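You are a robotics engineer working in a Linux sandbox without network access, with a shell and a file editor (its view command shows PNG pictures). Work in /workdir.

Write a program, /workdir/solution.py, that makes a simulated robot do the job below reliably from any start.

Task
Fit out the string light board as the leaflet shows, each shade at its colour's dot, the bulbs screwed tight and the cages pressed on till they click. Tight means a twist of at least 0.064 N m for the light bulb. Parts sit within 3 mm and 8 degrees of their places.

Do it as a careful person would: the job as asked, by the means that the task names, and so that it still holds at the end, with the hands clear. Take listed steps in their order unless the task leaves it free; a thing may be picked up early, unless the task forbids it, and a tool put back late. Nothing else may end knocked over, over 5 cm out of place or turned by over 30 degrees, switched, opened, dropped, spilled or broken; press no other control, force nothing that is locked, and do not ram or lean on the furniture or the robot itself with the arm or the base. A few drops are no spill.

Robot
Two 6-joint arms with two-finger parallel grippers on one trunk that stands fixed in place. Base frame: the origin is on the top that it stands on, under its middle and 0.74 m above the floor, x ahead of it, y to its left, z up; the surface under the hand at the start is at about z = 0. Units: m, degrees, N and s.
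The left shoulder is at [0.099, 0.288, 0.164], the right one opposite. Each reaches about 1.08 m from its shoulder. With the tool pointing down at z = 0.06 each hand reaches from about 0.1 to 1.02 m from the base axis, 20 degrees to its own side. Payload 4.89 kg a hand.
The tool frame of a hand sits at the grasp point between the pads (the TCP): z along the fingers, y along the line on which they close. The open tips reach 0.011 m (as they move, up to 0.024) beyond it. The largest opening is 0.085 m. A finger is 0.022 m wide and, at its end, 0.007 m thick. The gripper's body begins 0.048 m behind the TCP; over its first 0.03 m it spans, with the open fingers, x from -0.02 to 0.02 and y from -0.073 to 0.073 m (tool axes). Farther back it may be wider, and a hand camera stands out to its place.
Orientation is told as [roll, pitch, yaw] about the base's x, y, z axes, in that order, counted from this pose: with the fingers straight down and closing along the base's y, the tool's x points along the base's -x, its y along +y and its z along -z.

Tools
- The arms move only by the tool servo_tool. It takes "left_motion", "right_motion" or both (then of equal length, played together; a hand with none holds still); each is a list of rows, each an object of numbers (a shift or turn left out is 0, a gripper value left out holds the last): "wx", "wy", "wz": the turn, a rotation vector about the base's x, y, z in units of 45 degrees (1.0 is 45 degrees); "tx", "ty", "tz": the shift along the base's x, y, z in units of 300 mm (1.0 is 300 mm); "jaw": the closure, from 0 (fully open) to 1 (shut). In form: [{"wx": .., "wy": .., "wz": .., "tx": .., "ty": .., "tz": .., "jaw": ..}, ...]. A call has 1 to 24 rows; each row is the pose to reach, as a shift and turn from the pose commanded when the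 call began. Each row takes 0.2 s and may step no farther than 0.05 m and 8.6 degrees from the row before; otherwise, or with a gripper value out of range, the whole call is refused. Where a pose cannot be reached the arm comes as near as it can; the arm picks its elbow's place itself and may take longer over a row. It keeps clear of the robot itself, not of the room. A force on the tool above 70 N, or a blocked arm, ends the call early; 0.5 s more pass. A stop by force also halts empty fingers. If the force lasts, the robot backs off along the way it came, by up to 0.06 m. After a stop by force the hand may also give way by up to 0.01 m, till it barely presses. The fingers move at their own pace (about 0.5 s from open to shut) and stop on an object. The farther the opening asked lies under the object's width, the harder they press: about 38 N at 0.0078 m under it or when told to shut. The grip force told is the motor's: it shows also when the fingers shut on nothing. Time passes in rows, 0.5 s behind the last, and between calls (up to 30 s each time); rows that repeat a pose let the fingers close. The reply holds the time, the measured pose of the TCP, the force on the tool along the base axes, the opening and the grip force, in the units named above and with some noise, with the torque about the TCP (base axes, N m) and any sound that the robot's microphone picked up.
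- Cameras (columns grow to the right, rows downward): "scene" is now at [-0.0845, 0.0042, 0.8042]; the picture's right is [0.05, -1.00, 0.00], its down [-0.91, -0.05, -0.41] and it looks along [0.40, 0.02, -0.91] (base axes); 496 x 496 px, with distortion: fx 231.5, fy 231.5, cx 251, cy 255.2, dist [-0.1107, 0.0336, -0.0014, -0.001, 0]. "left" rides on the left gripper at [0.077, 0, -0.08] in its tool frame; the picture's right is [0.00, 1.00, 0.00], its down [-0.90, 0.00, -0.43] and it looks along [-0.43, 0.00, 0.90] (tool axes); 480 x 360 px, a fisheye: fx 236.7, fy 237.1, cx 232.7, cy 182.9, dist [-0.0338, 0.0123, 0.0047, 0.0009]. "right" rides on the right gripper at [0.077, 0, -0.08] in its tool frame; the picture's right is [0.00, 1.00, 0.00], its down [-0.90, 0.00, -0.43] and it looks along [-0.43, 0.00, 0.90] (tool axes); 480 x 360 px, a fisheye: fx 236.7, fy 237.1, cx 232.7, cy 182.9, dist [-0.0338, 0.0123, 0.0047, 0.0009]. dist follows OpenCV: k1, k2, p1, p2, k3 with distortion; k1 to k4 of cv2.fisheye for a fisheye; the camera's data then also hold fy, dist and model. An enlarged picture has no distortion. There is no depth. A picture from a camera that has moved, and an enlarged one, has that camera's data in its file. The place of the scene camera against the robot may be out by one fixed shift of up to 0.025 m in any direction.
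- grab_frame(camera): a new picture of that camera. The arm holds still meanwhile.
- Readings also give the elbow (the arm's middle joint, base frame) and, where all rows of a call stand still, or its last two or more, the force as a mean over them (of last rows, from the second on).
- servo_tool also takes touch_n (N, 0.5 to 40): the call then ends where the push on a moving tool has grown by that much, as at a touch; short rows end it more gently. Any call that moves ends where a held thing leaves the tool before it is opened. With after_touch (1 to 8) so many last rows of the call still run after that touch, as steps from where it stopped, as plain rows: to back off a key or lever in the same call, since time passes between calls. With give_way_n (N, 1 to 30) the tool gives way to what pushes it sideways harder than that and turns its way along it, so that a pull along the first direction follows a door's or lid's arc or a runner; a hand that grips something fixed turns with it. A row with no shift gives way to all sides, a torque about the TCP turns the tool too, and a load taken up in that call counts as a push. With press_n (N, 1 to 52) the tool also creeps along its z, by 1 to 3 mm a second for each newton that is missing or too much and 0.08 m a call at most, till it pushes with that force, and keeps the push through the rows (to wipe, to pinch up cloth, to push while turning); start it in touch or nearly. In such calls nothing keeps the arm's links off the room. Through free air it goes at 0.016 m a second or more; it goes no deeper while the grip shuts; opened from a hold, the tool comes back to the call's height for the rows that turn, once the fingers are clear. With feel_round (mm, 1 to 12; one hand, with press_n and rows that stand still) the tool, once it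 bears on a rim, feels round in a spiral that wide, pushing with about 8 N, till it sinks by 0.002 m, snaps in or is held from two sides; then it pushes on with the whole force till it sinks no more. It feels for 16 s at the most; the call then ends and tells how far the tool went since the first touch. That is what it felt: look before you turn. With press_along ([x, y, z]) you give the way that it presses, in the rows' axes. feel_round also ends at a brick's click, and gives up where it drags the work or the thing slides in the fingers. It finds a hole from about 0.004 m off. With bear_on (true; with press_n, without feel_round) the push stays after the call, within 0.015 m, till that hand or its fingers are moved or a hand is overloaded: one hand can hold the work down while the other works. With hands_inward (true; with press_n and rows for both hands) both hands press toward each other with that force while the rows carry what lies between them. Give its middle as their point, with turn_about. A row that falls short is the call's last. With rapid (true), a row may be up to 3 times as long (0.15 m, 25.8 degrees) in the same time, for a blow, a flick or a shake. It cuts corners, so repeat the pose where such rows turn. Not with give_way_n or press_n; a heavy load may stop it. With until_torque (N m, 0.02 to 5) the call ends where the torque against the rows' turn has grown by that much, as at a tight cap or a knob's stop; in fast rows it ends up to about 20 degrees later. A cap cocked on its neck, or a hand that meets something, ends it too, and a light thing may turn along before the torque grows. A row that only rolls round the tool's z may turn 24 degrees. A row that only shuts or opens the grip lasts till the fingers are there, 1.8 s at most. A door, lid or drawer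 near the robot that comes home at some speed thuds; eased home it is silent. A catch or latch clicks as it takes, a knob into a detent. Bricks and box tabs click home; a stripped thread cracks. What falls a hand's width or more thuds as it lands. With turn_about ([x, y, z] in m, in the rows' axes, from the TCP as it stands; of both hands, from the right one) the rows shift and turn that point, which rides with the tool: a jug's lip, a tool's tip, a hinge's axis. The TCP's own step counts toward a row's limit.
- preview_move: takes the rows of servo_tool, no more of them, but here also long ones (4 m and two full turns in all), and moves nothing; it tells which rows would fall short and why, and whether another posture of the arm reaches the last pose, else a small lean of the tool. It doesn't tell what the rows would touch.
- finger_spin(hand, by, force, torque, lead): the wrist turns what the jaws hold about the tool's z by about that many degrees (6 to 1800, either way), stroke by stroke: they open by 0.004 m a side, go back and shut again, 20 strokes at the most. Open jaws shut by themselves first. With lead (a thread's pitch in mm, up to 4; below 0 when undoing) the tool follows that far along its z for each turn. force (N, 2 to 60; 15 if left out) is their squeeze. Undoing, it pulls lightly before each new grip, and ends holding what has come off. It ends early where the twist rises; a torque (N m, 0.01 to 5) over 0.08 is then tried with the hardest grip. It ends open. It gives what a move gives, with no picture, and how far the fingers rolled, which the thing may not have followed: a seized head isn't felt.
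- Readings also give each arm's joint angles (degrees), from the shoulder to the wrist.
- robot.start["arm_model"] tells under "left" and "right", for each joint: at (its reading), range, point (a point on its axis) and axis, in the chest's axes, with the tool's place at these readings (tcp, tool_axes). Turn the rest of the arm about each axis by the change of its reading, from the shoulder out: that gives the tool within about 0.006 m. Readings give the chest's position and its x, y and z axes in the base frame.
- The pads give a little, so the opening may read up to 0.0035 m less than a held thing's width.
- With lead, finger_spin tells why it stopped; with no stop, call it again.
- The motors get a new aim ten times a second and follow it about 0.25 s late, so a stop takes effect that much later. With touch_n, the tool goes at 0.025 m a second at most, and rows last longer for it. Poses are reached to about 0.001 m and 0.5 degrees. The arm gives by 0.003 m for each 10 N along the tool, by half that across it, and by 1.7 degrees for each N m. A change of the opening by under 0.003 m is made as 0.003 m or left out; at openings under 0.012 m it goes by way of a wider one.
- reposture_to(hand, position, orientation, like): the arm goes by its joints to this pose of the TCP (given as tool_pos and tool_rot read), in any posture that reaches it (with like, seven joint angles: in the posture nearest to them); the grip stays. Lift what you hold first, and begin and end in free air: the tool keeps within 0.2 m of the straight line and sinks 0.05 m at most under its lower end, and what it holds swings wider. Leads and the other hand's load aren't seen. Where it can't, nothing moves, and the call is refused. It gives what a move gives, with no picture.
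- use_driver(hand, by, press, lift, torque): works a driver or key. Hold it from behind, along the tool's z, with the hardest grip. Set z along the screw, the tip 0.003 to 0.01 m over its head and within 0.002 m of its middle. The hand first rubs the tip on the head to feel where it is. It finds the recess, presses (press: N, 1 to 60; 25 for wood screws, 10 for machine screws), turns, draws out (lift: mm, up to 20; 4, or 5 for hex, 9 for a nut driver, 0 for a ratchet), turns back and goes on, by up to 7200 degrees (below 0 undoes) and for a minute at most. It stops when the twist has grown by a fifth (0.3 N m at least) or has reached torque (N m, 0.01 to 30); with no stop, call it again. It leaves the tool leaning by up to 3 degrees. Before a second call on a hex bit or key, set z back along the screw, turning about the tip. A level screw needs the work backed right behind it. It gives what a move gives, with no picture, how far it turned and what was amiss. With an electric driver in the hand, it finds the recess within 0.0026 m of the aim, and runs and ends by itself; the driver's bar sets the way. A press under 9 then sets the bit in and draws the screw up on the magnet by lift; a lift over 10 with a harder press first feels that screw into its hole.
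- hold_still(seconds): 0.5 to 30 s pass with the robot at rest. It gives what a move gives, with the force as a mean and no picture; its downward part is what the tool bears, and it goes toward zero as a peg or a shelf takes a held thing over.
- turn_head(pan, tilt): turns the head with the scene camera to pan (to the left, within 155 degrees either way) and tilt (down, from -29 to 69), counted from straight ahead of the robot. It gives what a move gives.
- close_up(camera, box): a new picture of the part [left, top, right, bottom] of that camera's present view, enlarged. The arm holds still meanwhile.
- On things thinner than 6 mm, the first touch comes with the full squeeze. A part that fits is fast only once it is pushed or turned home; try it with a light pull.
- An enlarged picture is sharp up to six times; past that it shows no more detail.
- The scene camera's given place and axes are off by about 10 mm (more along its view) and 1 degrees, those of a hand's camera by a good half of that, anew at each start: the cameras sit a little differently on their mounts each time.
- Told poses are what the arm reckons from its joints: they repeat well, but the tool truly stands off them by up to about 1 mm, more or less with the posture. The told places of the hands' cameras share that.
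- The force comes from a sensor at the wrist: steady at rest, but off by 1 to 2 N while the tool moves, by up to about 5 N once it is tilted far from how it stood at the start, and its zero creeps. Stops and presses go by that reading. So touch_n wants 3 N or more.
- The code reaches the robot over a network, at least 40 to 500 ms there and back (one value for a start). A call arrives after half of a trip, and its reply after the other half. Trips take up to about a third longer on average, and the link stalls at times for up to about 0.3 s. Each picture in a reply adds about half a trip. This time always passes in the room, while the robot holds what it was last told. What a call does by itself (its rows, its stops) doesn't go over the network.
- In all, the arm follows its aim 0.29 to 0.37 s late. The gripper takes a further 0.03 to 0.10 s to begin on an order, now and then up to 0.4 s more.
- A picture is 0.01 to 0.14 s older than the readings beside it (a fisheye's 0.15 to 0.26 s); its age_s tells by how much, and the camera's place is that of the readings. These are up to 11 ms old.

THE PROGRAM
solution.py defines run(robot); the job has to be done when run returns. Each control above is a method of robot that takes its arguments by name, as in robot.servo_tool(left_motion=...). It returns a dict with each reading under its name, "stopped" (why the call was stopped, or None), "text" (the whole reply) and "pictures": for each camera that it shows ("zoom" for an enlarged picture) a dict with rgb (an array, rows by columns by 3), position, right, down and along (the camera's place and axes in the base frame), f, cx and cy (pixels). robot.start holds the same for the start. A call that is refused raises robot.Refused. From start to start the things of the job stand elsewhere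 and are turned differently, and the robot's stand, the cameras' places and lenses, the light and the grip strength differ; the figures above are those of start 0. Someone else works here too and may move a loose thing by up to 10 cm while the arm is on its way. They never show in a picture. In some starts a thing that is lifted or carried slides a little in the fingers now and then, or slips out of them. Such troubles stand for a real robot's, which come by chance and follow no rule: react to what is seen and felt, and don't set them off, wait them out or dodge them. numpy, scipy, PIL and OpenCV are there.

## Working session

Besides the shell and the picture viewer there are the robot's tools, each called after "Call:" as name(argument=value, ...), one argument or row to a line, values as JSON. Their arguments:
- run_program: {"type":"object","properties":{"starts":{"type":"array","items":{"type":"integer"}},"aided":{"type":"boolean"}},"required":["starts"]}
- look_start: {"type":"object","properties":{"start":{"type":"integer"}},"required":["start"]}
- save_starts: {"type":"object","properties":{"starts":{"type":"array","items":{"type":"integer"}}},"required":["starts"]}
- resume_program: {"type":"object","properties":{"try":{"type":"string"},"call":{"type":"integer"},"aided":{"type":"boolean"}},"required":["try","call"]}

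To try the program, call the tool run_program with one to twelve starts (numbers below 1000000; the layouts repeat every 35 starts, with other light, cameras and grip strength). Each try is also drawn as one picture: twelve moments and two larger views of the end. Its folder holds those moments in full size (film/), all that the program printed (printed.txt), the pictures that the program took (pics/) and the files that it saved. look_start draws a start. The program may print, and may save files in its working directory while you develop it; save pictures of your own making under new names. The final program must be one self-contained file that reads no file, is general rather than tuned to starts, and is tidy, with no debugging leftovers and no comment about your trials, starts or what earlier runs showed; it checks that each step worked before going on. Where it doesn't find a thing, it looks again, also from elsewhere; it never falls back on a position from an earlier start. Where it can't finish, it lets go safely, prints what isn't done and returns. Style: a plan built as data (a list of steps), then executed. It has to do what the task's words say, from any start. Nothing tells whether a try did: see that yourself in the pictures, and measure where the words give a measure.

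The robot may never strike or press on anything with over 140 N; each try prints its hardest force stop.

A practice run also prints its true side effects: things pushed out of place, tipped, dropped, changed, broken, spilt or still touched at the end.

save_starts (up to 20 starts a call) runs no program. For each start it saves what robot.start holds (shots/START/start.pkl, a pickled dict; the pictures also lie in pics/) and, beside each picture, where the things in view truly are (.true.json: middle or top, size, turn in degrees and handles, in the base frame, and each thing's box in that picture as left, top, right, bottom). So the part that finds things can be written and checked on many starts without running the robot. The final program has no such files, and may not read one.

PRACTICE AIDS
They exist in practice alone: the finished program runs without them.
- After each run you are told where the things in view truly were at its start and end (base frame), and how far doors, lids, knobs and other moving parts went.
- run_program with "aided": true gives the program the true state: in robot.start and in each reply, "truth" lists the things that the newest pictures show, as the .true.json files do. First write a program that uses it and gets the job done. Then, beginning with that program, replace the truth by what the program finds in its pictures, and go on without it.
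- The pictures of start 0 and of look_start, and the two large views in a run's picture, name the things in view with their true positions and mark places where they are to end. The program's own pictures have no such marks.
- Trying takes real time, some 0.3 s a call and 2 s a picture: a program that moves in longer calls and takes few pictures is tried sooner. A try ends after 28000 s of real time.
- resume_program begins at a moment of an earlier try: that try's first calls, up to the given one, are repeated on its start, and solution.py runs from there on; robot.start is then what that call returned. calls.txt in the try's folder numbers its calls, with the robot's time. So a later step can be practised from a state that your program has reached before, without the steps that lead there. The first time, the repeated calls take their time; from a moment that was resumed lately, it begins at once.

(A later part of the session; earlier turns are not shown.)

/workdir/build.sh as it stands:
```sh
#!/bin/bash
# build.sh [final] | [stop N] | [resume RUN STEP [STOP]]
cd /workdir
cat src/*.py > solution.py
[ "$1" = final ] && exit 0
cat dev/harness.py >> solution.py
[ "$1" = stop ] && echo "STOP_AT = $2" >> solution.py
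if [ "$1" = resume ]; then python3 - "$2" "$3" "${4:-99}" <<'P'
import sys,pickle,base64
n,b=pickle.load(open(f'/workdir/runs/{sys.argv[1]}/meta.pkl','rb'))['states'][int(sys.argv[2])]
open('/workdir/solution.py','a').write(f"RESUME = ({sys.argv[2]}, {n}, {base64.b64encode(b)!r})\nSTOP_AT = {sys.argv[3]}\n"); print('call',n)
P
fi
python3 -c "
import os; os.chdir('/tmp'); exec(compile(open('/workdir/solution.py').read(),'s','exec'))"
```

```bash
cd /workdir && cat src/c_view.py; grep -n -B8 -A6 "over 70\|force on\|SETBACK" runs/041_start31/log.txt | cut -c1-190 | head -40
```

```text
# ---------------------------------------------------------------- cameras and colours

HUES = {"orange": (17, 7, 0.22), "red": (1, 8, 0.22), "yellow": (47, 7, 0.25), "green": (130, 40, 0.13),
        "blue": (219, 20, 0.2), "pink": (334, 16, 0.12), "wood": (33, 8, 0.22)}    # hue, spread, least saturation


def ramp(value, low, high):
    return np.clip((value - low) / (high - low), 0, 1)


def likeness(colour, rgb):
    """How much each pixel, given as a multiple of the table's grey, looks like the colour: 0 to 1."""
    hsv = cv2.cvtColor(rgb.reshape(-1, 1, 3).astype(np.float32), cv2.COLOR_RGB2HSV).reshape(rgb.shape)
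    hue, saturation, value = hsv[..., 0], hsv[..., 1], hsv[..., 2]
    if colour in HUES:
        middle, spread, least = HUES[colour]
        off = (hue - middle + 180) % 360 - 180
        return np.exp(-(off / spread) ** 4 / 2) * ramp(saturation, 0.6 * least, 1.4 * least) * ramp(value, 0.12, 0.22)
    warmth = (np.minimum(rgb[..., 0], rgb[..., 1]) - rgb[..., 2]) / np.maximum(value, 0.05)
    if colour == "black":
        return ramp(value, 0.62, 0.36) * ramp(saturation * value, 0.16, 0.08)
    if colour in ("cream", "shaded cream"):
        bright = ramp(value + 3 * warmth, 0.85, 1.2) if colour == "cream" else ramp(value, 0.25, 0.4)
        return ramp(warmth, 0.025, 0.06) * ramp(saturation, 0.36, 0.26) * bright
    if colour == "white":
        return ramp(warmth, 0.06, 0.03) * ramp(saturation, 0.2, 0.1) * ramp(value, 1.05, 1.3)
    if colour == "metal":
        return ramp(saturation, 0.3, 0.2)
    return np.maximum.reduce([ramp(saturation, 0.12, 0.24), ramp(value, 0.58, 0.42), ramp(value, 1.1, 1.26)])


def told_pose(picture):
    return frame(picture["position"], picture["along"], np.asarray(picture["right"], float))


def project(picture, local):
    """Pixel positions of points given in the camera's frame."""
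    radius = np.maximum(np.hypot(local[..., 0], local[..., 1]), 1e-9)
    if picture.get("model") == "fisheye":
        angle = np.arctan2(radius, local[..., 2])
        scale = angle * np.polyval([*picture["dist"][::-1], 1], angle ** 2) / radius
    else:
        scale = 1 / np.maximum(local[..., 2], 1e-4)
    return (picture["cx"] + picture["f"] * scale * local[..., 0],
            picture["cy"] + picture.get("fy", picture["f"]) * scale * local[..., 1])


class Camera:
    """A hand camera: its lens, its told place on the hand and the correction found for that place."""

    def __init__(self, picture, tool):
        self.lens = picture
        self.mount = inverse(tool) @ told_pose(picture)
        self.correction = np.eye(4)
        self.greys = []    # the table's colour in each whole view so far

    def box_around(self, tool, points):
        """The square part of the picture that shows the points."""
        pixels = np.array(project(self.lens, carry(inverse(tool @ self.mount @ self.correction), points)))
        rows, columns = self.lens["rgb"].shape[:2]
        half = min(np.ptp(pixels, axis=1).max() + 16, rows) / 2
        u, v = np.clip((pixels.min(axis=1) + pixels.max(axis=1)) / 2, half, (columns - half, rows - half))
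        return [int(u - half), int(v - half), int(u + half), int(v + half)]


class View:
    """One picture, with its colours scaled by the table's grey and with the robot's body (balls) as a mask."""

    def __init__(self, picture, camera, tool, blockers):
        self.picture, self.camera, self.tool, self.blockers = picture, camera, tool, blockers
        self.told = told_pose(picture)
        self.rgb = cv2.GaussianBlur(picture["rgb"].astype(np.float32), (0, 0), 0.7)
        table = grid((0.26, 0), (0.28, 0.8), 0.012, 0)
        grey = self.colours(table)[self.sees(table)]
        grey = grey[(grey.min(axis=1) > 0.78 * grey.max(axis=1)) & (grey.min(axis=1) > 60)]
        grey = np.median(grey, axis=0) if len(grey) > 10 else np.median(camera.greys or [(150, 150, 150)], axis=0)
        if picture.get("model") == "fisheye":
            camera.greys.append(grey)
        usual = np.median(camera.greys, axis=0)
        self.rgb /= usual * np.clip(grey.mean() / usual.mean(), 0.8, 1.2)

    @property
    def pose(self):
        return self.told @ self.camera.correction

    @property
    def origin(self):
        return self.pose[:3, 3]

    def pixel_size(self, points):
        return np.linalg.norm(points - self.origin, axis=-1) / self.picture["f"]

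    def colours(self, points):
        """The picture's colours at a two-dimensional array of points."""
        u, v = project(self.picture, carry(inverse(self.pose), points))
        return cv2.remap(self.rgb, u.astype(np.float32), v.astype(np.float32), cv2.INTER_LINEAR)

    def sees(self, points):
        """Which points lie in the picture and aren't hidden by the robot."""
        local = carry(inverse(self.pose), points)
        u, v = project(self.picture, local)
        rows, columns = self.rgb.shape[:2]
        depth = np.linalg.norm(local, axis=-1)
        seen = (u > 3) & (u < columns - 4) & (v > 3) & (v < rows - 4) & (local[..., 2] > 0.56 * depth)
        rays = (local[seen] / depth[seen][:, None]).astype(np.float32)
        centres = carry(inverse(self.pose), self.blockers[:, :3])
        spans, radii = np.linalg.norm(centres, axis=1), self.blockers[:, 3] + 0.0012
        ahead = (spans > radii + 0.012) & (centres[:, 2] > 0)
        along = rays @ centres[ahead].T.astype(np.float32)
        grazing = np.sqrt(spans[ahead] ** 2 - radii[ahead] ** 2)
        seen[seen] = ~((along > grazing) & (along < depth[seen][:, None] + 0.3 * radii[ahead])).any(axis=1)
        return seen


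def grid(centre, half, pixel, height):
    """Points on a level plane; rows run along y and columns along x."""
    steps = np.round(np.broadcast_to(half, 2) / pixel).astype(int)
    x, y = np.meshgrid(*(centre[k] + pixel * np.arange(-steps[k], steps[k] + 1) for k in (0, 1)))
    return np.stack([x, y, np.full(x.shape, height)], axis=-1)


# ---------------------------------------------------------------- shapes

def circle(radius, z, count=24, centre=(0, 0)):
    angles = np.linspace(0, 2 * np.pi, count, endpoint=False)
    return np.column_stack([radius * np.cos(angles), radius * np.sin(angles), 0 * angles]) + (*centre, z)


def box_corners(x, y, z):
    return np.array([(a, b, c) for a in x for b in y for c in z], float)


# A patch of one colour in a thing's silhouette: the hull of some points, less what shows through all the holes.
Blot = namedtuple("Blot", "colour weight points holes", defaults=((),))


class Shape:
    """A round part. Each of its pieces is a colour with rows of height, inner and outer radius in millimetres.

    plain: the share of its outline that must lie on edges of a close picture for it to count as seen.
    squash: the share of its width along y that the outline has.
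    """

    def __init__(self, kind, pieces, plain=0.5, squash=1.0):
        self.kind, self.plain, self.scale = kind, plain, np.array([1, squash, 1])
        rows = np.concatenate([rows for _, rows in pieces])
        middle = (rows[:, 0].min() + rows[:, 0].max()) / 2
        self.pieces = [(colour, (np.array(rows, float) - (middle, 0, 0)) / 1000) for colour, rows in pieces]
        self.half_length = (rows[:, 0].max() - middle) / 1000
        self.radius = rows[:, 2].max() / 1000
        self.size = np.hypot(self.half_length, self.radius)
        self.flat = self.half_length < self.radius
        self.colour = pieces[-1][0]
        self.blots = self.make_blots()
        self.balls = self.make_balls()
        self.cover = np.array([(0, 0, k * max(self.half_length - 0.6 * self.radius, 0), 1.15 * self.radius)
                               for k in ((0,) if self.flat else (-1, 0, 1))])

    def make_blots(self):
        def hull(colour):
            return np.concatenate([circle(r, z) for tint, rows in self.pieces if tint == colour for z, _, r in rows])
        if self.flat:
            return [Blot(self.colour, 1, hull(self.colour), [circle(r, z) for z, r, _ in self.pieces[0][1]])]
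        if any(colour == "white" for colour, _ in self.pieces):
            return [Blot(self.colour, 0.75, hull(self.colour)), Blot("white", 0.25, hull("white"))]
        return [Blot(self.colour, 1, hull(self.colour))]

    def make_balls(self):
        radius = self.half_length if self.flat else 0.008
        heights = np.linspace(radius - self.half_length, self.half_length - radius, 1 if self.flat else 5)
        rows = np.concatenate([rows for _, rows in self.pieces])
        rings = [circle(max(np.interp(z, rows[:, 0], rows[:, 2]) - radius, 0), z, 10) for z in heights]
        return np.column_stack([np.concatenate(rings), np.full(10 * len(rings), radius)])

    def contains(self, points):
        radius, z = np.hypot(points[..., 0], points[..., 1]), points[..., 2]
        inside = np.zeros(z.shape, bool)
        for heights, inner, outer in (rows.T for _, rows in self.pieces):
            inside |= (radius >= np.interp(z, heights, inner)) & (radius < np.interp(z, heights, outer, 0, 0))
        return inside

    def outline(self, eye):
        """Points of the silhouette seen from the eye, their outward normals and colours, in the part's frame."""
        points, tangents, outward, colours, eye = [], [], [], [], eye / self.scale
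        bearing, distance = np.arctan2(eye[1], eye[0]), max(np.hypot(eye[0], eye[1]), 1e-6)
        for colour, rows in self.pieces:
            before = len(points)
            for column, sign in ((2, 1), (1, -1)):
                for k, (z, r) in enumerate(rows[:, [0, column]]):
                    if r == 0:
                        continue
                    spokes = circle(1, 0, 12 + int(r / 0.0006))
                    end = (k == len(rows) - 1) - (k == 0)
                    points += list(spokes * r + z * UP)
                    tangents += list(np.cross(UP, spokes))
                    outward += list(sign * spokes + end * UP)
                    if end > 0 or sign < 0 or rows[k + 1, 0] - z < 0.003:
                        continue
                    rise, flare = rows[k + 1, 0] - z, rows[k + 1, column] - r
                    cosine = (r + flare / rise * (eye[2] - z)) / distance
                    for side in (-1, 1) if abs(cosine) < 1 else ():
                        spoke = heading(np.degrees(bearing + side * np.arccos(cosine)))
                        for share in np.arange(0.0012, rise, 0.0024) / rise:
                            points.append(spoke * (r + share * flare) + (z + share * rise) * UP)
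                            tangents.append(spoke * flare + rise * UP)
                            outward.append(spoke)
            colours += [colour] * (len(points) - before)
        points = np.array(points)
        rays = unit(points - eye)
        normals = unit(np.cross(tangents, rays))
        normals *= np.sign(dot(normals, np.array(outward)))[:, None]
        depths = np.linspace(-self.size, self.size, 90) - dot(points, rays)[:, None]
        passing = (points + 0.00008 * normals)[:, None] + depths[..., None] * rays[:, None]
        free = ~self.contains(passing).any(axis=1)
        return points[free] * self.scale, unit(normals[free] / self.scale), np.array(colours)[free]

    def solid(self, pose):
        return Solid(pose, (0, 0, self.half_length), self.radius)


RING_PIECES = [("orange", [(0, 13.2, 18), (1.4, 11.8, 18), (6.6, 11.8, 18), (8, 13.2, 18)])]
SHADE_ROWS = [(0, 13, 29), (1.2, 11.8, 29), (3, 11.8, 29), (3.01, 26.5, 29), (17, 26.5, 29)]
BULB_FOOT = [("metal", [(0, 0, 3.5), (4, 0, 6.5), (19, 0, 6.5)]), ("white", [(19, 0, 14.5), (29, 0, 14.5)])]
GLOBE_ROWS = [(29, 0, 14.5), (37, 0, 17.7), (43, 0, 18.55), (66.5, 0, 18.55), (71, 0, 16.9), (74, 0, 12)]
RING = Shape("ring", RING_PIECES)
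SHADES = {colour: Shape("shade", [(colour, SHADE_ROWS)]) for colour in COLOURS}
BULB = Shape("bulb", BULB_FOOT + [("cream", GLOBE_ROWS)], plain=0.6)
CAGE = Shape("cage", [("black", [(0, 22.4, 25.4), (15.5, 22.4, 25.4)]),
                      ("black", [(39.5, 22.4, 25.4), (56, 22.4, 25.4)]),
                      ("black", [(73, 0, 12.6), (76, 0, 12.6)])], plain=0.3)
LOOK_IN_FINGERS = {RING: Shape("ring", RING_PIECES, squash=0.63),
                   BULB: Shape("bulb", BULB_FOOT + [("shaded cream", GLOBE_ROWS)], plain=0.35)}

# The board's frame lies on the table under its middle socket; x points away from the dots, y to the red one.
SOCKET_Y = 0.078 * np.arange(2, -3, -1)
DOT_X, DOT_Z, DOT_RADIUS = -0.0297, 0.0205, 0.0085
PLANK = Solid(shift(-0.001, -0.014, 0.010), (0.040, 0.230, 0.010), 0)
SWITCH_BOX = Solid(shift(0, -0.215, 0.030), (0.027, 0.017, 0.012), 0)
SOCKETS = [Solid(shift(0, y, 0.02), (0, 0, height), radius)
           for y in SOCKET_Y for height, radius in ((0.025, 0.016), (0.041, 0.0114))]
SOCKET_COVER = np.array([(0, y, z, 0.02) for y in SOCKET_Y for z in (0.028, 0.048)])
BOARD_BLOTS = [Blot("wood", 0.4, box_corners((-0.041, 0.039), (-0.244, 0.216), (0.02,)))] + [
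    Blot(colour, 0.12, circle(DOT_RADIUS, DOT_Z, 12, (DOT_X, y))) for colour, y in zip(COLOURS, SOCKET_Y)]

TABLE = Solid(shift(0.4, 0, -0.05), (0.6, 2, 0.05), 0)
TRAY = Solid(shift(z=0.013), (0.025, 0.145, 0.013), 0)
TRAY_BLOTS = [Blot("wood", 1, box_corners((-0.025, 0.025), (-0.145, 0.145), (0, 0.026)))]

# The leaflet's frame lies under the middle of its lower edge; the sheet leans back along x, before the wall.
LEAFLET_TO_WALL, NEAREST_WALL = 0.19, 0.66
LEAFLET = [Solid(turn(y=20) @ shift(0.01, 0, 0.15), (0.01, 0.212, 0.155), 0),
           Solid(shift(0.13, 0, 0.1), (0.07, 0.212, 0.1), 0)]
LEAFLET_BLOTS = [Blot("anything", 1, carry(turn(y=20), box_corners((0,), (-0.21, 0.21), (0.004, 0.14))))]


def wall_at(x):
    return Solid(shift(x + 0.5), (0.5, 2, 2), 0)


def placed(pose, solids):
    return [solid._replace(pose=pose @ solid.pose) for solid in solids]


68-  64  145.0      . L 5r (201.5,21.8,90.1) (0,-0,-170) w54.4 g0.1 F(-0.7,-0.2,0.0) Tz0.010   
69-  64  145.0      sight_part 
70-  65  145.0        fit ring sup1.00 at(201.0,21.9,4.3) tilt1.5 moved(-0.0,-0.1,0.3) 
71-  65  145.0      pick left part(201,22,4) tilt0 gap47.4 open54 cost0.0 cpu0.1
72-  66  146.8      . L 1r (201.5,21.8,90.1) (-0,-0,-170) w54.4 g0.0 F(-0.5,-0.2,-0.2) Tz0.020   
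73-  66  146.8      close_on 
74-  67  148.0        . L 1r (200.4,21.9,90.2) (-0,-0,-170) w54.4 g0.1 F(-0.5,-0.7,-0.5) Tz0.020   
75-  68  151.6        . L 2r (200.7,21.9,25.1) (-0,-0,-170) w54.4 g0.1 F(-0.7,0.9,-0.2) Tz0.010 {'touch_n': 6}  
76:  69  152.8        . L 3r (200.8,22.8,25.2) (-0,0,-170) w26.5 g1.8 F(0.0,1.3,2.6) Tz0.030  stopped in row 1 (left hand): the force on the tool passed its limit a 
77:  69  152.8        SETBACK stopped in row 1 (left hand): the force on the tool passed its limit at 70 N (the readings are from after the stop); the commanded pose is now the measured one
78-  69  152.8  recover 
79-  70  154.5    . L 3r (200.6,22.6,25.2) (-0,-0,-170) w40.0 g0.1 F(0.0,0.4,0.4) Tz0.010   
80-  71  156.8    . L 6r (200.5,22.8,75.0) (-0,-0,-170) w40.0 g0.0 F(-0.4,0.6,-0.4) Tz-0.010   
81-  71  156.8  put_on ring 0
82-  71  156.8    fetch 
83-  71  156.8      pick left part(276,-37,4) tilt0 gap25.3 open54 cost0.0 cpu1.1
--
327- 193  409.9      fit board sup0.90 moved(0.3,0.3) -0.04deg
328- 193  409.9      sight_load 
329- 193  409.9        fit shade sup0.90 at(369.9,99.7,77.0) tilt0.2 moved(-0.2,-0.1,-0.5) 
330- 193  409.9      grasp (-6.3,-0.0,15.1) (0.267,0.000,-0.964) right corr (1.3,-3.9,-6.6)
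331- 193  409.9      fit board sup0.90 moved(-0.0,0.1) -0.00deg
332- 193  409.9      home_in (368.5,100.4,86.7)
333- 194  411.8        . R 2r (368.7,100.3,86.5) (0,16,0) w56.9 g19.6 F(0.6,-0.6,-0.8) Tz0.000   
334- 194  411.8    lower 
335: 195  413.5      . R 1r (368.8,100.2,77.3) (0,16,0) w56.9 g19.7 F(0.9,-0.2,0.4) Tz-0.020 {'touch_n': 4} stopped in row 1 (right hand): the force on the tool changed by as muc 
336- 195  413.5    let_go 
337- 196  415.3      . R 3r (368.8,100.2,77.3) (0,16,0) w70.7 g0.0 F(0.7,-0.3,-0.3) Tz-0.030   
338- 197  416.7      . R 2r (376.4,100.3,106.2) (-0,16,0) w70.7 g0.0 F(0.0,0.1,-1.1) Tz-0.020   
339- 197  416.7    inspect 
340- 198  418.5      . R 4r (370.2,100.6,120.1) (-0,0,0) w70.7 g0.1 F(0.8,-0.5,-0.8) Tz0.010   
341- 199  418.5      fit board sup0.99 moved(0.2,-0.1) -0.01deg
--
362- 208  435.8      fit board sup1.00 moved(0.1,-0.1) -0.04deg
363- 208  435.8      sight_load 
364- 208  435.8        fit shade sup0.95 at(370.8,22.4,78.3) tilt0.2 moved(-0.6,0.3,0.8) 
365- 208  435.8      grasp (1.0,0.0,13.4) (-0.003,-0.000,-1.000) right corr (1.1,-3.9,-6.6)
366- 208  435.8      fit board sup1.00 moved(-0.0,-0.3) -0.00deg
367- 208  435.8      home_in (371.9,21.9,84.0)
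368- 209  437.9        . R 2r (371.7,22.3,83.7) (-0,-0,0) w58.0 g24.7 F(0.2,-0.3,-0.5) Tz0.040   
```

```bash
cd /workdir && cat runs/041_start31/printed.txt | head; grep -n "^ *69\b" runs/041_start31/calls.txt | cut -c1-400; ./build.sh final; cp -r src /tmp/src_047; python3 -m pyflakes solution.py 2>&1 | head; awk 'length>120' solution.py | wc -l; wc -l solution.py; grep -n -i "trial\|debug\|start [0-9]\|TODO\|open(" solution.py
```

```text
put_on: stopped in row 1 (left hand): the force on the tool passed its limit at 70 N (the readings are from after the stop); the commanded pose is now the measured one
The board is fitted out.
calls 787 t 1780 pics 113 cpu 78
69:69 152.8 s servo_tool
python3.13: No module named pyflakes
0
1880 solution.py
```

Call:
run_program(
  starts=[99,100,92,146,71,67,48,53,149,51,134,43],
)

```text
start 99: the program ran to its end; ended at 1746 s after 771 calls; force stops 0; side effects: none; picture: runs/047_start99/film.png
truly, at the start (base frame, m): light board middle [0.37, -0.47, 0.031], turned -90.0 degrees; sealing ring middle [0.179, -0.357, 0.004], turned 38.0 degrees; red shade middle [0.227, -0.78, 0.009], turned -107.0 degrees; sealing ring middle [0.229, -0.436, 0.004], turned -67.0 degrees; yellow shade middle [0.137, -0.27, 0.009], turned 17.0 degrees; sealing ring middle [0.188, -0.505, 0.004], turned 156.0 degrees; green shade middle [0.186, -0.1, 0.009], turned -176.0 degrees; sealing ring middle [0.251, -0.535, 0.004], turned -66.0 degrees; blue shade middle [0.114, -0.69, 0.009], turned 77.0 degrees; sealing ring middle [0.157, -0.575, 0.004], turned 23.0 degrees; pink shade middle [0.143, -0.002, 0.009], turned 171.0 degrees; light bulb middle [0.463, -0.258, 0.019], turned 3.0 degrees; bulb cage middle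 [0.286, -0.162, 0.038], turned -68.0 degrees; light bulb middle [0.48, -0.412, 0.044], turned -90.0 degrees; bulb cage middle [0.387, -0.045, 0.025], turned 126.0 degrees; light bulb middle [0.48, -0.47, 0.044], turned -90.0 degrees
truly, at the end (base frame, m): light board middle [0.369, -0.467, 0.031], turned -90.0 degrees; red shade middle [0.37, -0.296, 0.062], turned -106.0 degrees; sealing ring middle [0.369, -0.375, 0.049], turned -62.0 degrees; yellow shade middle [0.369, -0.375, 0.062], turned -34.0 degrees; sealing ring middle [0.369, -0.53, 0.049], turned -177.0 degrees; green shade middle [0.368, -0.453, 0.062], turned -176.0 degrees; sealing ring middle [0.369, -0.454, 0.049], turned -46.0 degrees; blue shade middle [0.369, -0.531, 0.062], turned 106.0 degrees; sealing ring middle [0.37, -0.298, 0.049], turned 88.0 degrees; pink shade middle [0.368, -0.609, 0.062], turned 30.0 degrees; light bulb middle [0.368, -0.609, 0.08], turned 17.0 degrees; bulb cage middle [0.369, -0.375, 0.095], turned -68.0 degrees; light bulb middle [0.37, -0.375, 0.08], turned -158.0 degrees; bulb cage middle [0.368, -0.453, 0.095], turned 154.0 degrees; light bulb middle [0.369, -0.453, 0.08], turned -86.0 degrees; bulb cage middle [0.37, -0.296, 0.095], turned -98.0 degrees
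put_on: the ring had to be moved to where it can be taken well
put_on: the bulb had to be moved to where it can be taken well
put_on: the cage had to be moved to where it can be taken well
put_on: the cage had to be moved to where it can be taken well
The board is fitted out.

start 100: the program ran to its end; ended at 1572 s after 812 calls; force stops 0; side effects: none; picture: runs/047_start100/film.png
truly, at the start (base frame, m): light board middle [0.353, -0.057, 0.031], turned -90.0 degrees; sealing ring middle [0.276, -0.024, 0.004], turned -83.0 degrees; red shade middle [0.206, -0.417, 0.009], turned -123.0 degrees; sealing ring middle [0.141, 0.004, 0.004], turned 133.0 degrees; yellow shade middle [0.258, 0.137, 0.009], turned -84.0 degrees; sealing ring middle [0.146, -0.101, 0.004], turned 92.0 degrees; green shade middle [0.188, 0.26, 0.009], turned -62.0 degrees; sealing ring middle [0.235, -0.127, 0.004], turned 35.0 degrees; blue shade middle [0.24, -0.298, 0.009], turned -98.0 degrees; sealing ring middle [0.244, -0.193, 0.004], turned -100.0 degrees; pink shade middle [0.173, 0.354, 0.009], turned -119.0 degrees; light bulb middle [0.466, 0.057, 0.044], turned -94.0 degrees; bulb cage middle [0.3, 0.236, 0.025], turned -143.0 degrees; light bulb middle [0.463, -0.001, 0.044], turned -94.0 degrees; bulb cage middle [0.325, 0.337, 0.025], turned 2.0 degrees; light bulb middle [0.459, -0.059, 0.044], turned -94.0 degrees
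truly, at the end (base frame, m): light board middle [0.368, -0.052, 0.031], turned -91.0 degrees; sealing ring middle [0.37, 0.118, 0.049], turned 97.0 degrees; red shade middle [0.371, 0.117, 0.062], turned 15.0 degrees; sealing ring middle [0.366, -0.195, 0.049], turned 172.0 degrees; yellow shade middle [0.369, 0.04, 0.062], turned -105.0 degrees; sealing ring middle [0.369, 0.04, 0.049], turned 81.0 degrees; green shade middle [0.369, -0.038, 0.062], turned 22.0 degrees; sealing ring middle [0.367, -0.039, 0.049], turned 87.0 degrees; blue shade middle [0.367, -0.116, 0.062], turned 164.0 degrees; sealing ring middle [0.367, -0.117, 0.049], turned -96.0 degrees; pink shade middle [0.365, -0.194, 0.062], turned 102.0 degrees; light bulb middle [0.368, -0.038, 0.08], turned -90.0 degrees; bulb cage middle [0.369, -0.038, 0.095], turned 12.0 degrees; light bulb middle [0.369, 0.04, 0.08], turned -165.0 degrees; bulb cage middle [0.367, -0.116, 0.095], turned 179.0 degrees; light bulb middle [0.367, -0.116, 0.08], turned -17.0 degrees
put_on: stopped in row 12 (right hand): the held thing left the tool; the commanded pose is now the measured one
The board is fitted out.

start 92: the program ran to its end; ended at 2050 s after 878 calls; force stops 0; side effects: none; picture: runs/047_start92/film.png
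truly, at the start (base frame, m): light board middle [0.37, -0.07, 0.031], turned -90.0 degrees; sealing ring middle [0.17, -0.06, 0.004], turned 20.0 degrees; red shade middle [0.293, -0.427, 0.009], turned 103.0 degrees; sealing ring middle [0.284, 0.052, 0.004], turned -112.0 degrees; yellow shade middle [0.203, 0.123, 0.009], turned -29.0 degrees; sealing ring middle [0.278, -0.009, 0.004], turned 106.0 degrees; green shade middle [0.202, 0.239, 0.009], turned -82.0 degrees; sealing ring middle [0.229, -0.125, 0.004], turned -88.0 degrees; blue shade middle [0.089, -0.167, 0.009], turned -142.0 degrees; sealing ring middle [0.252, -0.198, 0.004], turned -124.0 degrees; pink shade middle [0.301, 0.249, 0.009], turned -12.0 degrees; light bulb middle [0.473, 0.096, 0.019], turned -17.0 degrees; bulb cage middle [0.383, 0.274, 0.025], turned 100.0 degrees; light bulb middle [0.434, -0.004, 0.019], turned 88.0 degrees; bulb cage middle [0.411, 0.378, 0.025], turned 75.0 degrees; light bulb middle [0.48, -0.07, 0.044], turned -90.0 degrees
truly, at the end (base frame, m): light board middle [0.373, -0.07, 0.031], turned -89.0 degrees; sealing ring middle [0.37, 0.099, 0.049], turned -174.0 degrees; red shade middle [0.369, 0.1, 0.062], turned 125.0 degrees; sealing ring middle [0.376, -0.135, 0.049], turned -111.0 degrees; yellow shade middle [0.371, 0.022, 0.062], turned -28.0 degrees; sealing ring middle [0.374, -0.057, 0.049], turned 51.0 degrees; green shade middle [0.373, -0.056, 0.062], turned 18.0 degrees; sealing ring middle [0.377, -0.213, 0.049], turned -89.0 degrees; blue shade middle [0.375, -0.134, 0.062], turned 129.0 degrees; sealing ring middle [0.372, 0.021, 0.049], turned -126.0 degrees; pink shade middle [0.376, -0.212, 0.062], turned -11.0 degrees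; light bulb middle [0.377, -0.212, 0.08], turned -64.0 degrees; bulb cage middle [0.376, -0.212, 0.095], turned 3.0 degrees; light bulb middle [0.373, -0.056, 0.08], turned 86.0 degrees; bulb cage middle [0.369, 0.1, 0.095], turned 152.0 degrees; light bulb middle [0.371, 0.022, 0.08], turned -89.0 degrees
put_on: the fingers didn't find the ring
put_on: the ring is not where it was seen
put_on: the bulb had to be moved to where it can be taken well
put_on: the bulb had to be moved to where it can be taken well
The board is fitted out.

start 146: the program ran to its end; ended at 1645 s after 799 calls; force stops 0; side effects: none; picture: runs/047_start146/film.png
truly, at the start (base frame, m): light board middle [0.37, 0.03, 0.031], turned -90.0 degrees; sealing ring middle [0.144, 0.12, 0.004], turned 145.0 degrees; red shade middle [0.241, -0.289, 0.009], turned 27.0 degrees; sealing ring middle [0.253, 0.069, 0.004], turned 103.0 degrees; yellow shade middle [0.148, 0.213, 0.009], turned 153.0 degrees; sealing ring middle [0.164, -0.001, 0.004], turned -88.0 degrees; green shade middle [0.228, 0.328, 0.009], turned -86.0 degrees; sealing ring middle [0.229, -0.032, 0.004], turned -43.0 degrees; blue shade middle [0.262, -0.146, 0.009], turned 140.0 degrees; sealing ring middle [0.141, -0.131, 0.004], turned 32.0 degrees; pink shade middle [0.223, 0.454, 0.009], turned 150.0 degrees; light bulb middle [0.454, 0.2, 0.019], turned -114.0 degrees; bulb cage middle [0.372, 0.33, 0.025], turned -93.0 degrees; light bulb middle [0.427, 0.077, 0.028], turned 100.0 degrees; bulb cage middle [0.358, 0.471, 0.025], turned -118.0 degrees; light bulb middle [0.482, 0.019, 0.044], turned -91.0 degrees
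truly, at the end (base frame, m): light board middle [0.374, 0.032, 0.031], turned -90.0 degrees; sealing ring middle [0.375, 0.046, 0.049], turned 135.0 degrees; red shade middle [0.374, 0.201, 0.062], turned 27.0 degrees; sealing ring middle [0.374, 0.201, 0.049], turned -90.0 degrees; yellow shade middle [0.374, 0.124, 0.062], turned -117.0 degrees; sealing ring middle [0.375, -0.109, 0.049], turned -135.0 degrees; green shade middle [0.374, 0.045, 0.062], turned -105.0 degrees; sealing ring middle [0.375, 0.124, 0.049], turned -45.0 degrees; blue shade middle [0.374, -0.033, 0.062], turned 139.0 degrees; sealing ring middle [0.375, -0.032, 0.049], turned 28.0 degrees; pink shade middle [0.374, -0.11, 0.062], turned 121.0 degrees; light bulb middle [0.375, -0.11, 0.08], turned 51.0 degrees; bulb cage middle [0.374, 0.124, 0.095], turned -2.0 degrees; light bulb middle [0.374, -0.032, 0.08], turned 108.0 degrees; bulb cage middle [0.374, 0.201, 0.095], turned -115.0 degrees; light bulb middle [0.374, 0.202, 0.08], turned -26.0 degrees
put_on: the bulb had to be moved to where it can be taken well
put_on: the bulb had to be moved to where it can be taken well
The board is fitted out.

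start 71: the program ran to its end; ended at 2273 s after 1091 calls; force stops 0; side effects: none; picture: runs/047_start71/film.png
truly, at the start (base frame, m): light board middle [0.375, -0.157, 0.031], turned -89.0 degrees; sealing ring middle [0.271, -0.066, 0.004], turned -95.0 degrees; red shade middle [0.143, -0.534, 0.009], turned 86.0 degrees; sealing ring middle [0.162, -0.082, 0.004], turned 128.0 degrees; yellow shade middle [0.266, 0.043, 0.009], turned -117.0 degrees; sealing ring middle [0.173, -0.166, 0.004], turned -174.0 degrees; green shade middle [0.223, 0.162, 0.009], turned -87.0 degrees; sealing ring middle [0.242, -0.175, 0.004], turned -169.0 degrees; blue shade middle [0.265, -0.427, 0.009], turned -69.0 degrees; sealing ring middle [0.284, -0.265, 0.004], turned -96.0 degrees; pink shade middle [0.292, 0.293, 0.009], turned -5.0 degrees; light bulb middle [0.491, -0.052, 0.044], turned -89.0 degrees; bulb cage middle [0.342, 0.151, 0.025], turned 140.0 degrees; light bulb middle [0.492, -0.11, 0.044], turned -89.0 degrees; bulb cage middle [0.461, 0.165, 0.025], turned -46.0 degrees; light bulb middle [0.492, -0.168, 0.044], turned -89.0 degrees
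truly, at the end (base frame, m): light board middle [0.377, -0.158, 0.031], turned -89.0 degrees; red shade middle [0.373, 0.012, 0.062], turned -23.0 degrees; yellow shade middle [0.375, -0.066, 0.062], turned -118.0 degrees; green shade middle [0.376, -0.143, 0.062], turned -25.0 degrees; blue shade middle [0.378, -0.222, 0.062], turned -74.0 degrees; pink shade middle [0.379, -0.299, 0.062], turned 16.0 degrees; light bulb middle [0.375, -0.066, 0.08], turned -15.0 degrees; bulb cage middle [0.375, -0.066, 0.095], turned 2.0 degrees; light bulb middle [0.376, -0.144, 0.08], turned -20.0 degrees; bulb cage middle [0.378, -0.222, 0.095], turned 151.0 degrees; light bulb middle [0.378, -0.222, 0.08], turned -89.0 degrees; bulb cage middle [0.373, 0.012, 0.095], turned -131.0 degrees; light bulb middle [0.374, 0.012, 0.08], turned -18.0 degrees; bulb cage middle [0.379, -0.299, 0.095], turned -5.0 degrees; light bulb middle [0.379, -0.3, 0.08], turned 7.0 degrees; bulb cage middle [0.376, -0.143, 0.095], turned 94.0 degrees
put_on: stopped in row 8 (left hand): the held thing left the tool; the commanded pose is now the measured one
put_on: the ring is not where it was seen
put_on: the ring is not where it was seen
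put_on: the ring is not where it was seen
put_on: the ring had to be moved to where it can be taken well
put_on: the fingers didn't find the shade
put_on: the shade is not where it was seen
The board is fitted out.

start 67: the program ran to its end; ended at 2229 s after 956 calls; force stops 0; side effects: none; picture: runs/047_start67/film.png
truly, at the start (base frame, m): light board middle [0.37, -0.17, 0.031], turned -90.0 degrees; sealing ring middle [0.259, -0.064, 0.004], turned 18.0 degrees; red shade middle [0.271, -0.492, 0.009], turned -59.0 degrees; sealing ring middle [0.273, -0.188, 0.004], turned 23.0 degrees; yellow shade middle [0.12, -0.077, 0.009], turned -27.0 degrees; sealing ring middle [0.19, -0.166, 0.004], turned 34.0 degrees; green shade middle [0.19, 0.145, 0.009], turned 75.0 degrees; sealing ring middle [0.177, -0.233, 0.004], turned 79.0 degrees; blue shade middle [0.2, -0.378, 0.009], turned 16.0 degrees; sealing ring middle [0.176, -0.299, 0.004], turned 105.0 degrees; pink shade middle [0.135, 0.267, 0.009], turned 39.0 degrees; light bulb middle [0.487, 0.007, 0.019], turned -25.0 degrees; bulb cage middle [0.317, 0.162, 0.025], turned -103.0 degrees; light bulb middle [0.48, -0.112, 0.044], turned -90.0 degrees; bulb cage middle [0.426, 0.206, 0.025], turned 60.0 degrees; light bulb middle [0.48, -0.17, 0.044], turned -90.0 degrees
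truly, at the end (base frame, m): light board middle [0.372, -0.168, 0.031], turned -90.0 degrees; red shade middle [0.372, 0.002, 0.062], turned -40.0 degrees; yellow shade middle [0.372, -0.075, 0.062], turned -27.0 degrees; green shade middle [0.372, -0.154, 0.062], turned 74.0 degrees; blue shade middle [0.372, -0.233, 0.062], turned -4.0 degrees; pink shade middle [0.372, -0.31, 0.062], turned -36.0 degrees; light bulb middle [0.373, -0.31, 0.08], turned 45.0 degrees; bulb cage middle [0.372, -0.233, 0.095], turned 1.0 degrees; light bulb middle [0.372, -0.076, 0.08], turned -11.0 degrees; bulb cage middle [0.372, -0.154, 0.095], turned 146.0 degrees; light bulb middle [0.372, -0.154, 0.08], turned -90.0 degrees; bulb cage middle [0.372, -0.31, 0.095], turned -60.0 degrees; light bulb middle [0.372, 0.002, 0.08], turned -152.0 degrees; bulb cage middle [0.372, -0.075, 0.095], turned -72.0 degrees; light bulb middle [0.372, -0.232, 0.08], turned 1.0 degrees; bulb cage middle [0.372, 0.002, 0.095], turned -119.0 degrees
put_on: stopped in row 8 (left hand): the held thing left the tool; the commanded pose is now the measured one
put_on: the fingers met something on the way in
put_on: the fingers met something on the way in
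put_on: the ring is not where it was seen
put_on: no room for the fingers round the ring
put_on: the ring had to be moved to where it can be taken well
put_on: the bulb had to be moved to where it can be taken well
put_on: stopped in row 5 (left hand): the held thing left the tool; the commanded pose is now the measured one
The board is fitted out.

start 48: the program ran to its end; ended at 1682 s after 892 calls; force stops 0; side effects: none; picture: runs/047_start48/film.png
truly, at the start (base frame, m): light board middle [0.332, -0.132, 0.031], turned -88.0 degrees; sealing ring middle [0.207, -0.011, 0.004], turned -10.0 degrees; red shade middle [0.205, -0.422, 0.009], turned 155.0 degrees; sealing ring middle [0.092, 0.005, 0.004], turned 61.0 degrees; yellow shade middle [0.226, 0.146, 0.009], turned -83.0 degrees; sealing ring middle [0.224, -0.073, 0.004], turned -97.0 degrees; green shade middle [0.2, 0.241, 0.009], turned -82.0 degrees; sealing ring middle [0.229, -0.164, 0.004], turned 145.0 degrees; blue shade middle [0.219, -0.29, 0.009], turned -108.0 degrees; sealing ring middle [0.103, -0.157, 0.004], turned -37.0 degrees; pink shade middle [0.193, 0.372, 0.009], turned -68.0 degrees; light bulb middle [0.433, 0.008, 0.044], turned -93.0 degrees; bulb cage middle [0.29, 0.229, 0.025], turned -179.0 degrees; light bulb middle [0.43, -0.05, 0.044], turned -93.0 degrees; bulb cage middle [0.394, 0.265, 0.025], turned -2.0 degrees; light bulb middle [0.428, -0.108, 0.044], turned -93.0 degrees
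truly, at the end (base frame, m): light board middle [0.329, -0.134, 0.031], turned -88.0 degrees; red shade middle [0.323, 0.036, 0.062], turned 157.0 degrees; yellow shade middle [0.326, -0.042, 0.062], turned -98.0 degrees; green shade middle [0.328, -0.12, 0.062], turned -82.0 degrees; blue shade middle [0.33, -0.198, 0.062], turned 173.0 degrees; pink shade middle [0.334, -0.276, 0.062], turned 16.0 degrees; light bulb middle [0.326, -0.042, 0.08], turned -153.0 degrees; bulb cage middle [0.326, -0.042, 0.095], turned -1.0 degrees; light bulb middle [0.329, -0.12, 0.08], turned -152.0 degrees; bulb cage middle [0.328, -0.12, 0.095], turned 3.0 degrees; light bulb middle [0.331, -0.198, 0.08], turned -158.0 degrees; bulb cage middle [0.323, 0.036, 0.095], turned -133.0 degrees; light bulb middle [0.334, -0.276, 0.08], turned -93.0 degrees; bulb cage middle [0.33, -0.198, 0.095], turned -45.0 degrees; light bulb middle [0.323, 0.036, 0.08], turned -153.0 degrees; bulb cage middle [0.156, -0.267, 0.038], turned 167.0 degrees
put_on: the left arm can't make way
put_on: the left arm can't make way
put_on: the part is not in the fingers as it was taken
put_on: the cage caught on the way down
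put_on: the fingers didn't find the cage
put_on: the fingers didn't find the cage
put_on: the fingers didn't find the cage
put_on: the cage is not where it was seen
put_on: the fingers didn't find the cage
put_on: the fingers didn't find the cage
put_on: the fingers didn't find the cage
put_on: the fingers didn't find the cage
put_on: the fingers didn't find the cage
Not done: put_on the cage at the pink dot
Not done: press the cage at the pink dot

start 53: the program ran to its end; ended at 1717 s after 798 calls; force stops 0; side effects: none; picture: runs/047_start53/film.png
truly, at the start (base frame, m): light board middle [0.332, 0.062, 0.031], turned -91.0 degrees; sealing ring middle [0.236, 0.094, 0.004], turned -120.0 degrees; red shade middle [0.052, -0.201, 0.009], turned -107.0 degrees; sealing ring middle [0.163, 0.098, 0.004], turned 166.0 degrees; yellow shade middle [0.213, 0.236, 0.009], turned -109.0 degrees; sealing ring middle [0.221, -0.047, 0.004], turned -177.0 degrees; green shade middle [0.187, 0.381, 0.009], turned -67.0 degrees; sealing ring middle [0.149, -0.081, 0.004], turned -141.0 degrees; blue shade middle [0.248, -0.25, 0.009], turned -175.0 degrees; sealing ring middle [0.125, 0.002, 0.004], turned 91.0 degrees; pink shade middle [0.317, 0.49, 0.009], turned -91.0 degrees; light bulb middle [0.431, 0.148, 0.044], turned -92.0 degrees; bulb cage middle [0.406, 0.351, 0.025], turned 36.0 degrees; light bulb middle [0.429, 0.09, 0.044], turned -92.0 degrees; bulb cage middle [0.294, 0.393, 0.025], turned -16.0 degrees; light bulb middle [0.427, 0.032, 0.044], turned -92.0 degrees
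truly, at the end (base frame, m): light board middle [0.334, 0.066, 0.031], turned -92.0 degrees; sealing ring middle [0.333, 0.002, 0.049], turned -124.0 degrees; red shade middle [0.34, 0.236, 0.062], turned -168.0 degrees; sealing ring middle [0.34, 0.235, 0.049], turned -24.0 degrees; yellow shade middle [0.336, 0.157, 0.062], turned -51.0 degrees; sealing ring middle [0.338, 0.158, 0.049], turned 176.0 degrees; green shade middle [0.335, 0.08, 0.062], turned 132.0 degrees; sealing ring middle [0.336, 0.079, 0.049], turned -137.0 degrees; blue shade middle [0.332, 0.002, 0.062], turned 94.0 degrees; sealing ring middle [0.331, -0.077, 0.049], turned 88.0 degrees; pink shade middle [0.331, -0.076, 0.062], turned -162.0 degrees; light bulb middle [0.335, 0.08, 0.08], turned -27.0 degrees; bulb cage middle [0.335, 0.08, 0.095], turned -6.0 degrees; light bulb middle [0.333, 0.002, 0.08], turned -92.0 degrees; bulb cage middle [0.331, -0.076, 0.095], turned 2.0 degrees; light bulb middle [0.339, 0.236, 0.08], turned -22.0 degrees
put_on: the fingers didn't find the ring
put_on: the ring is not where it was seen
The board is fitted out.

start 149: the program ran to its end; ended at 1551 s after 793 calls; force stops 0; side effects: none; picture: runs/047_start149/film.png
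truly, at the start (base frame, m): light board middle [0.37, -0.07, 0.031], turned -90.0 degrees; sealing ring middle [0.272, 0.081, 0.004], turned 171.0 degrees; red shade middle [0.224, -0.402, 0.009], turned 56.0 degrees; sealing ring middle [0.139, -0.077, 0.004], turned 154.0 degrees; yellow shade middle [0.17, 0.146, 0.009], turned -42.0 degrees; sealing ring middle [0.265, -0.063, 0.004], turned -26.0 degrees; green shade middle [0.299, 0.273, 0.009], turned 178.0 degrees; sealing ring middle [0.265, -0.137, 0.004], turned -95.0 degrees; blue shade middle [0.167, -0.273, 0.009], turned 3.0 degrees; sealing ring middle [0.275, -0.238, 0.004], turned 139.0 degrees; pink shade middle [0.131, 0.302, 0.009], turned 180.0 degrees; light bulb middle [0.47, 0.114, 0.019], turned -1.0 degrees; bulb cage middle [0.39, 0.293, 0.025], turned 45.0 degrees; light bulb middle [0.467, -0.049, 0.044], turned -90.0 degrees; bulb cage middle [0.451, 0.385, 0.025], turned 10.0 degrees; light bulb middle [0.467, -0.107, 0.044], turned -90.0 degrees
truly, at the end (base frame, m): light board middle [0.371, -0.056, 0.031], turned -90.0 degrees; red shade middle [0.371, 0.114, 0.062], turned 69.0 degrees; yellow shade middle [0.371, 0.035, 0.062], turned -42.0 degrees; green shade middle [0.371, -0.043, 0.062], turned 174.0 degrees; blue shade middle [0.372, -0.12, 0.062], turned 10.0 degrees; pink shade middle [0.372, -0.198, 0.062], turned 41.0 degrees; light bulb middle [0.372, -0.198, 0.08], turned 15.0 degrees; bulb cage middle [0.371, -0.043, 0.095], turned 171.0 degrees; light bulb middle [0.371, 0.036, 0.08], turned -19.0 degrees; bulb cage middle [0.372, -0.12, 0.095], turned 168.0 degrees; light bulb middle [0.371, -0.042, 0.08], turned -150.0 degrees; bulb cage middle [0.371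, 0.035, 0.095], turned 150.0 degrees; light bulb middle [0.371, -0.12, 0.08], turned -86.0 degrees; bulb cage middle [0.372, -0.198, 0.095], turned -162.0 degrees; light bulb middle [0.371, 0.114, 0.08], turned -19.0 degrees; bulb cage middle [0.371, 0.114, 0.095], turned -40.0 degrees
put_on: stopped in row 5 (right hand): the held thing left the tool; the commanded pose is now the measured one
put_on: stopped in row 20 (right hand): the held thing left the tool; the commanded pose is now the measured one
The board is fitted out.

start 51: the program ran to its end; ended at 1539 s after 781 calls; force stops 0; side effects: none; picture: runs/047_start51/film.png
truly, at the start (base frame, m): light board middle [0.37, 0.03, 0.031], turned -90.0 degrees; sealing ring middle [0.262, 0.037, 0.004], turned 8.0 degrees; red shade middle [0.15, -0.29, 0.009], turned 35.0 degrees; sealing ring middle [0.275, 0.131, 0.004], turned -121.0 degrees; yellow shade middle [0.259, 0.246, 0.009], turned -111.0 degrees; sealing ring middle [0.211, 0.132, 0.004], turned -9.0 degrees; green shade middle [0.312, 0.358, 0.009], turned -104.0 degrees; sealing ring middle [0.205, -0.118, 0.004], turned -3.0 degrees; blue shade middle [0.247, -0.201, 0.009], turned -141.0 degrees; sealing ring middle [0.277, -0.081, 0.004], turned 67.0 degrees; light bulb middle [0.478, 0.164, 0.044], turned -86.0 degrees; bulb cage middle [0.417, 0.371, 0.025], turned 129.0 degrees; light bulb middle [0.482, 0.106, 0.044], turned -86.0 degrees; bulb cage middle [0.425, 0.47, 0.025], turned -1.0 degrees; light bulb middle [0.487, 0.048, 0.044], turned -86.0 degrees; bulb cage middle [0.464, 0.26, 0.038], turned -88.0 degrees
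truly, at the end (base frame, m): light board middle [0.369, 0.031, 0.031], turned -90.0 degrees; sealing ring middle [0.368, 0.044, 0.049], turned 2.0 degrees; red shade middle [0.369, 0.201, 0.062], turned 126.0 degrees; yellow shade middle [0.368, 0.122, 0.062], turned -50.0 degrees; sealing ring middle [0.37, 0.122, 0.049], turned 2.0 degrees; green shade middle [0.368, 0.044, 0.062], turned -104.0 degrees; sealing ring middle [0.368, -0.11, 0.049], turned 2.0 degrees; blue shade middle [0.369, -0.033, 0.062], turned 118.0 degrees; sealing ring middle [0.369, -0.034, 0.049], turned 72.0 degrees; pink shade middle [0.368, -0.111, 0.062], turned 11.0 degrees; light bulb middle [0.369, 0.123, 0.08], turned -26.0 degrees; bulb cage middle [0.368, 0.122, 0.095], turned 2.0 degrees; light bulb middle [0.369, 0.045, 0.08], turned -17.0 degrees; bulb cage middle [0.369, -0.033, 0.095], turned 150.0 degrees; light bulb middle [0.369, -0.033, 0.08], turned -86.0 degrees; bulb cage middle [0.369, 0.201, 0.095], turned -148.0 degrees
put_on: the fingers didn't find the ring
put_on: the ring is not where it was seen
The board is fitted out.

start 134: the program ran to its end; ended at 2102 s after 986 calls; force stops 0; side effects: none; picture: runs/047_start134/film.png
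truly, at the start (base frame, m): light board middle [0.37, -0.47, 0.031], turned -90.0 degrees; sealing ring middle [0.179, -0.357, 0.004], turned 38.0 degrees; red shade middle [0.226, -0.78, 0.009], turned -107.0 degrees; sealing ring middle [0.229, -0.436, 0.004], turned -67.0 degrees; yellow shade middle [0.137, -0.27, 0.009], turned 17.0 degrees; sealing ring middle [0.188, -0.505, 0.004], turned 156.0 degrees; green shade middle [0.186, -0.1, 0.009], turned -176.0 degrees; sealing ring middle [0.251, -0.535, 0.004], turned -66.0 degrees; blue shade middle [0.114, -0.69, 0.009], turned 77.0 degrees; sealing ring middle [0.157, -0.575, 0.004], turned 23.0 degrees; pink shade middle [0.143, -0.002, 0.009], turned 171.0 degrees; light bulb middle [0.463, -0.258, 0.019], turned 3.0 degrees; bulb cage middle [0.286, -0.162, 0.038], turned -68.0 degrees; light bulb middle [0.48, -0.412, 0.044], turned -90.0 degrees; bulb cage middle [0.387, -0.045, 0.025], turned 126.0 degrees; light bulb middle [0.48, -0.47, 0.044], turned -90.0 degrees
truly, at the end (base frame, m): light board middle [0.388, -0.462, 0.031], turned -91.0 degrees; red shade middle [0.392, -0.292, 0.062], turned -107.0 degrees; yellow shade middle [0.39, -0.369, 0.062], turned -35.0 degrees; green shade middle [0.389, -0.448, 0.062], turned -177.0 degrees; blue shade middle [0.386, -0.525, 0.062], turned 105.0 degrees; pink shade middle [0.384, -0.604, 0.062], turned 29.0 degrees; light bulb middle [0.386, -0.526, 0.08], turned -77.0 degrees; bulb cage middle [0.39, -0.369, 0.095], turned -68.0 degrees; light bulb middle [0.39, -0.37, 0.08], turned -11.0 degrees; bulb cage middle [0.228, 0.042, 0.025], turned 16.0 degrees; light bulb middle [0.388, -0.448, 0.08], turned -124.0 degrees; bulb cage middle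 [0.392, -0.292, 0.095], turned -99.0 degrees; light bulb middle [0.392, -0.292, 0.08], turned -162.0 degrees; bulb cage middle [0.384, -0.604, 0.095], turned -11.0 degrees; light bulb middle [0.384, -0.604, 0.08], turned 101.0 degrees; bulb cage middle [0.386, -0.525, 0.095], turned 156.0 degrees
put_on: the fingers didn't find the ring
put_on: the ring is not where it was seen
put_on: the ring had to be moved to where it can be taken well
put_on: the bulb had to be moved to where it can be taken well
put_on: the bulb had to be moved to where it can be taken well
put_on: stopped in row 20 (left hand): the held thing left the tool; the commanded pose is now the measured one
put_on: the fingers met something on the way in
put_on: the fingers met something on the way in
put_on: the fingers met something on the way in
put_on: the fingers met something on the way in
put_on: the fingers met something on the way in
put_on: the fingers met something on the way in
put_on: the cage had to be moved to where it can be taken well
put_on: the cage had to be moved to where it can be taken well
Not done: put_on the cage at the green dot
Not done: press the cage at the green dot

start 43: the program ran to its end; ended at 1453 s after 734 calls; force stops 0; side effects: none; picture: runs/047_start43/film.png
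truly, at the start (base frame, m): light board middle [0.369, -0.128, 0.031], turned -91.0 degrees; sealing ring middle [0.246, -0.027, 0.004], turned -57.0 degrees; red shade middle [0.26, -0.287, 0.009], turned 151.0 degrees; sealing ring middle [0.157, 0.051, 0.004], turned 144.0 degrees; yellow shade middle [0.256, 0.137, 0.009], turned -99.0 degrees; sealing ring middle [0.192, -0.106, 0.004], turned -94.0 degrees; green shade middle [0.27, 0.243, 0.009], turned 165.0 degrees; sealing ring middle [0.262, -0.205, 0.004], turned -103.0 degrees; blue shade middle [0.111, -0.243, 0.009], turned 71.0 degrees; sealing ring middle [0.17, -0.168, 0.004], turned -78.0 degrees; pink shade middle [0.149, 0.259, 0.009], turned -39.0 degrees; light bulb middle [0.469, 0.071, 0.044], turned -86.0 degrees; bulb cage middle [0.363, 0.245, 0.038], turned -95.0 degrees; light bulb middle [0.472, 0.013, 0.044], turned -86.0 degrees; bulb cage middle [0.4, 0.363, 0.025], turned -4.0 degrees; light bulb middle [0.476, -0.045, 0.044], turned -86.0 degrees
truly, at the end (base frame, m): light board middle [0.37, -0.128, 0.031], turned -91.0 degrees; sealing ring middle [0.37, -0.114, 0.049], turned -67.0 degrees; red shade middle [0.373, 0.042, 0.062], turned 150.0 degrees; sealing ring middle [0.374, 0.042, 0.049], turned -46.0 degrees; yellow shade middle [0.372, -0.036, 0.062], turned -100.0 degrees; sealing ring middle [0.372, -0.036, 0.049], turned -131.0 degrees; green shade middle [0.37, -0.114, 0.062], turned -55.0 degrees; sealing ring middle [0.366, -0.269, 0.049], turned -136.0 degrees; blue shade middle [0.368, -0.192, 0.062], turned 50.0 degrees; sealing ring middle [0.368, -0.191, 0.049], turned -136.0 degrees; pink shade middle [0.366, -0.27, 0.062], turned -31.0 degrees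; light bulb middle [0.366, -0.27, 0.08], turned -82.0 degrees; bulb cage middle [0.373, 0.042, 0.095], turned -157.0 degrees; light bulb middle [0.368, -0.192, 0.08], turned -25.0 degrees; bulb cage middle [0.372, -0.036, 0.095], turned 151.0 degrees; light bulb middle [0.372, -0.036, 0.08], turned -11.0 degrees
put_on: the fingers didn't find the ring
put_on: the ring is not where it was seen
The board is fitted out.
```

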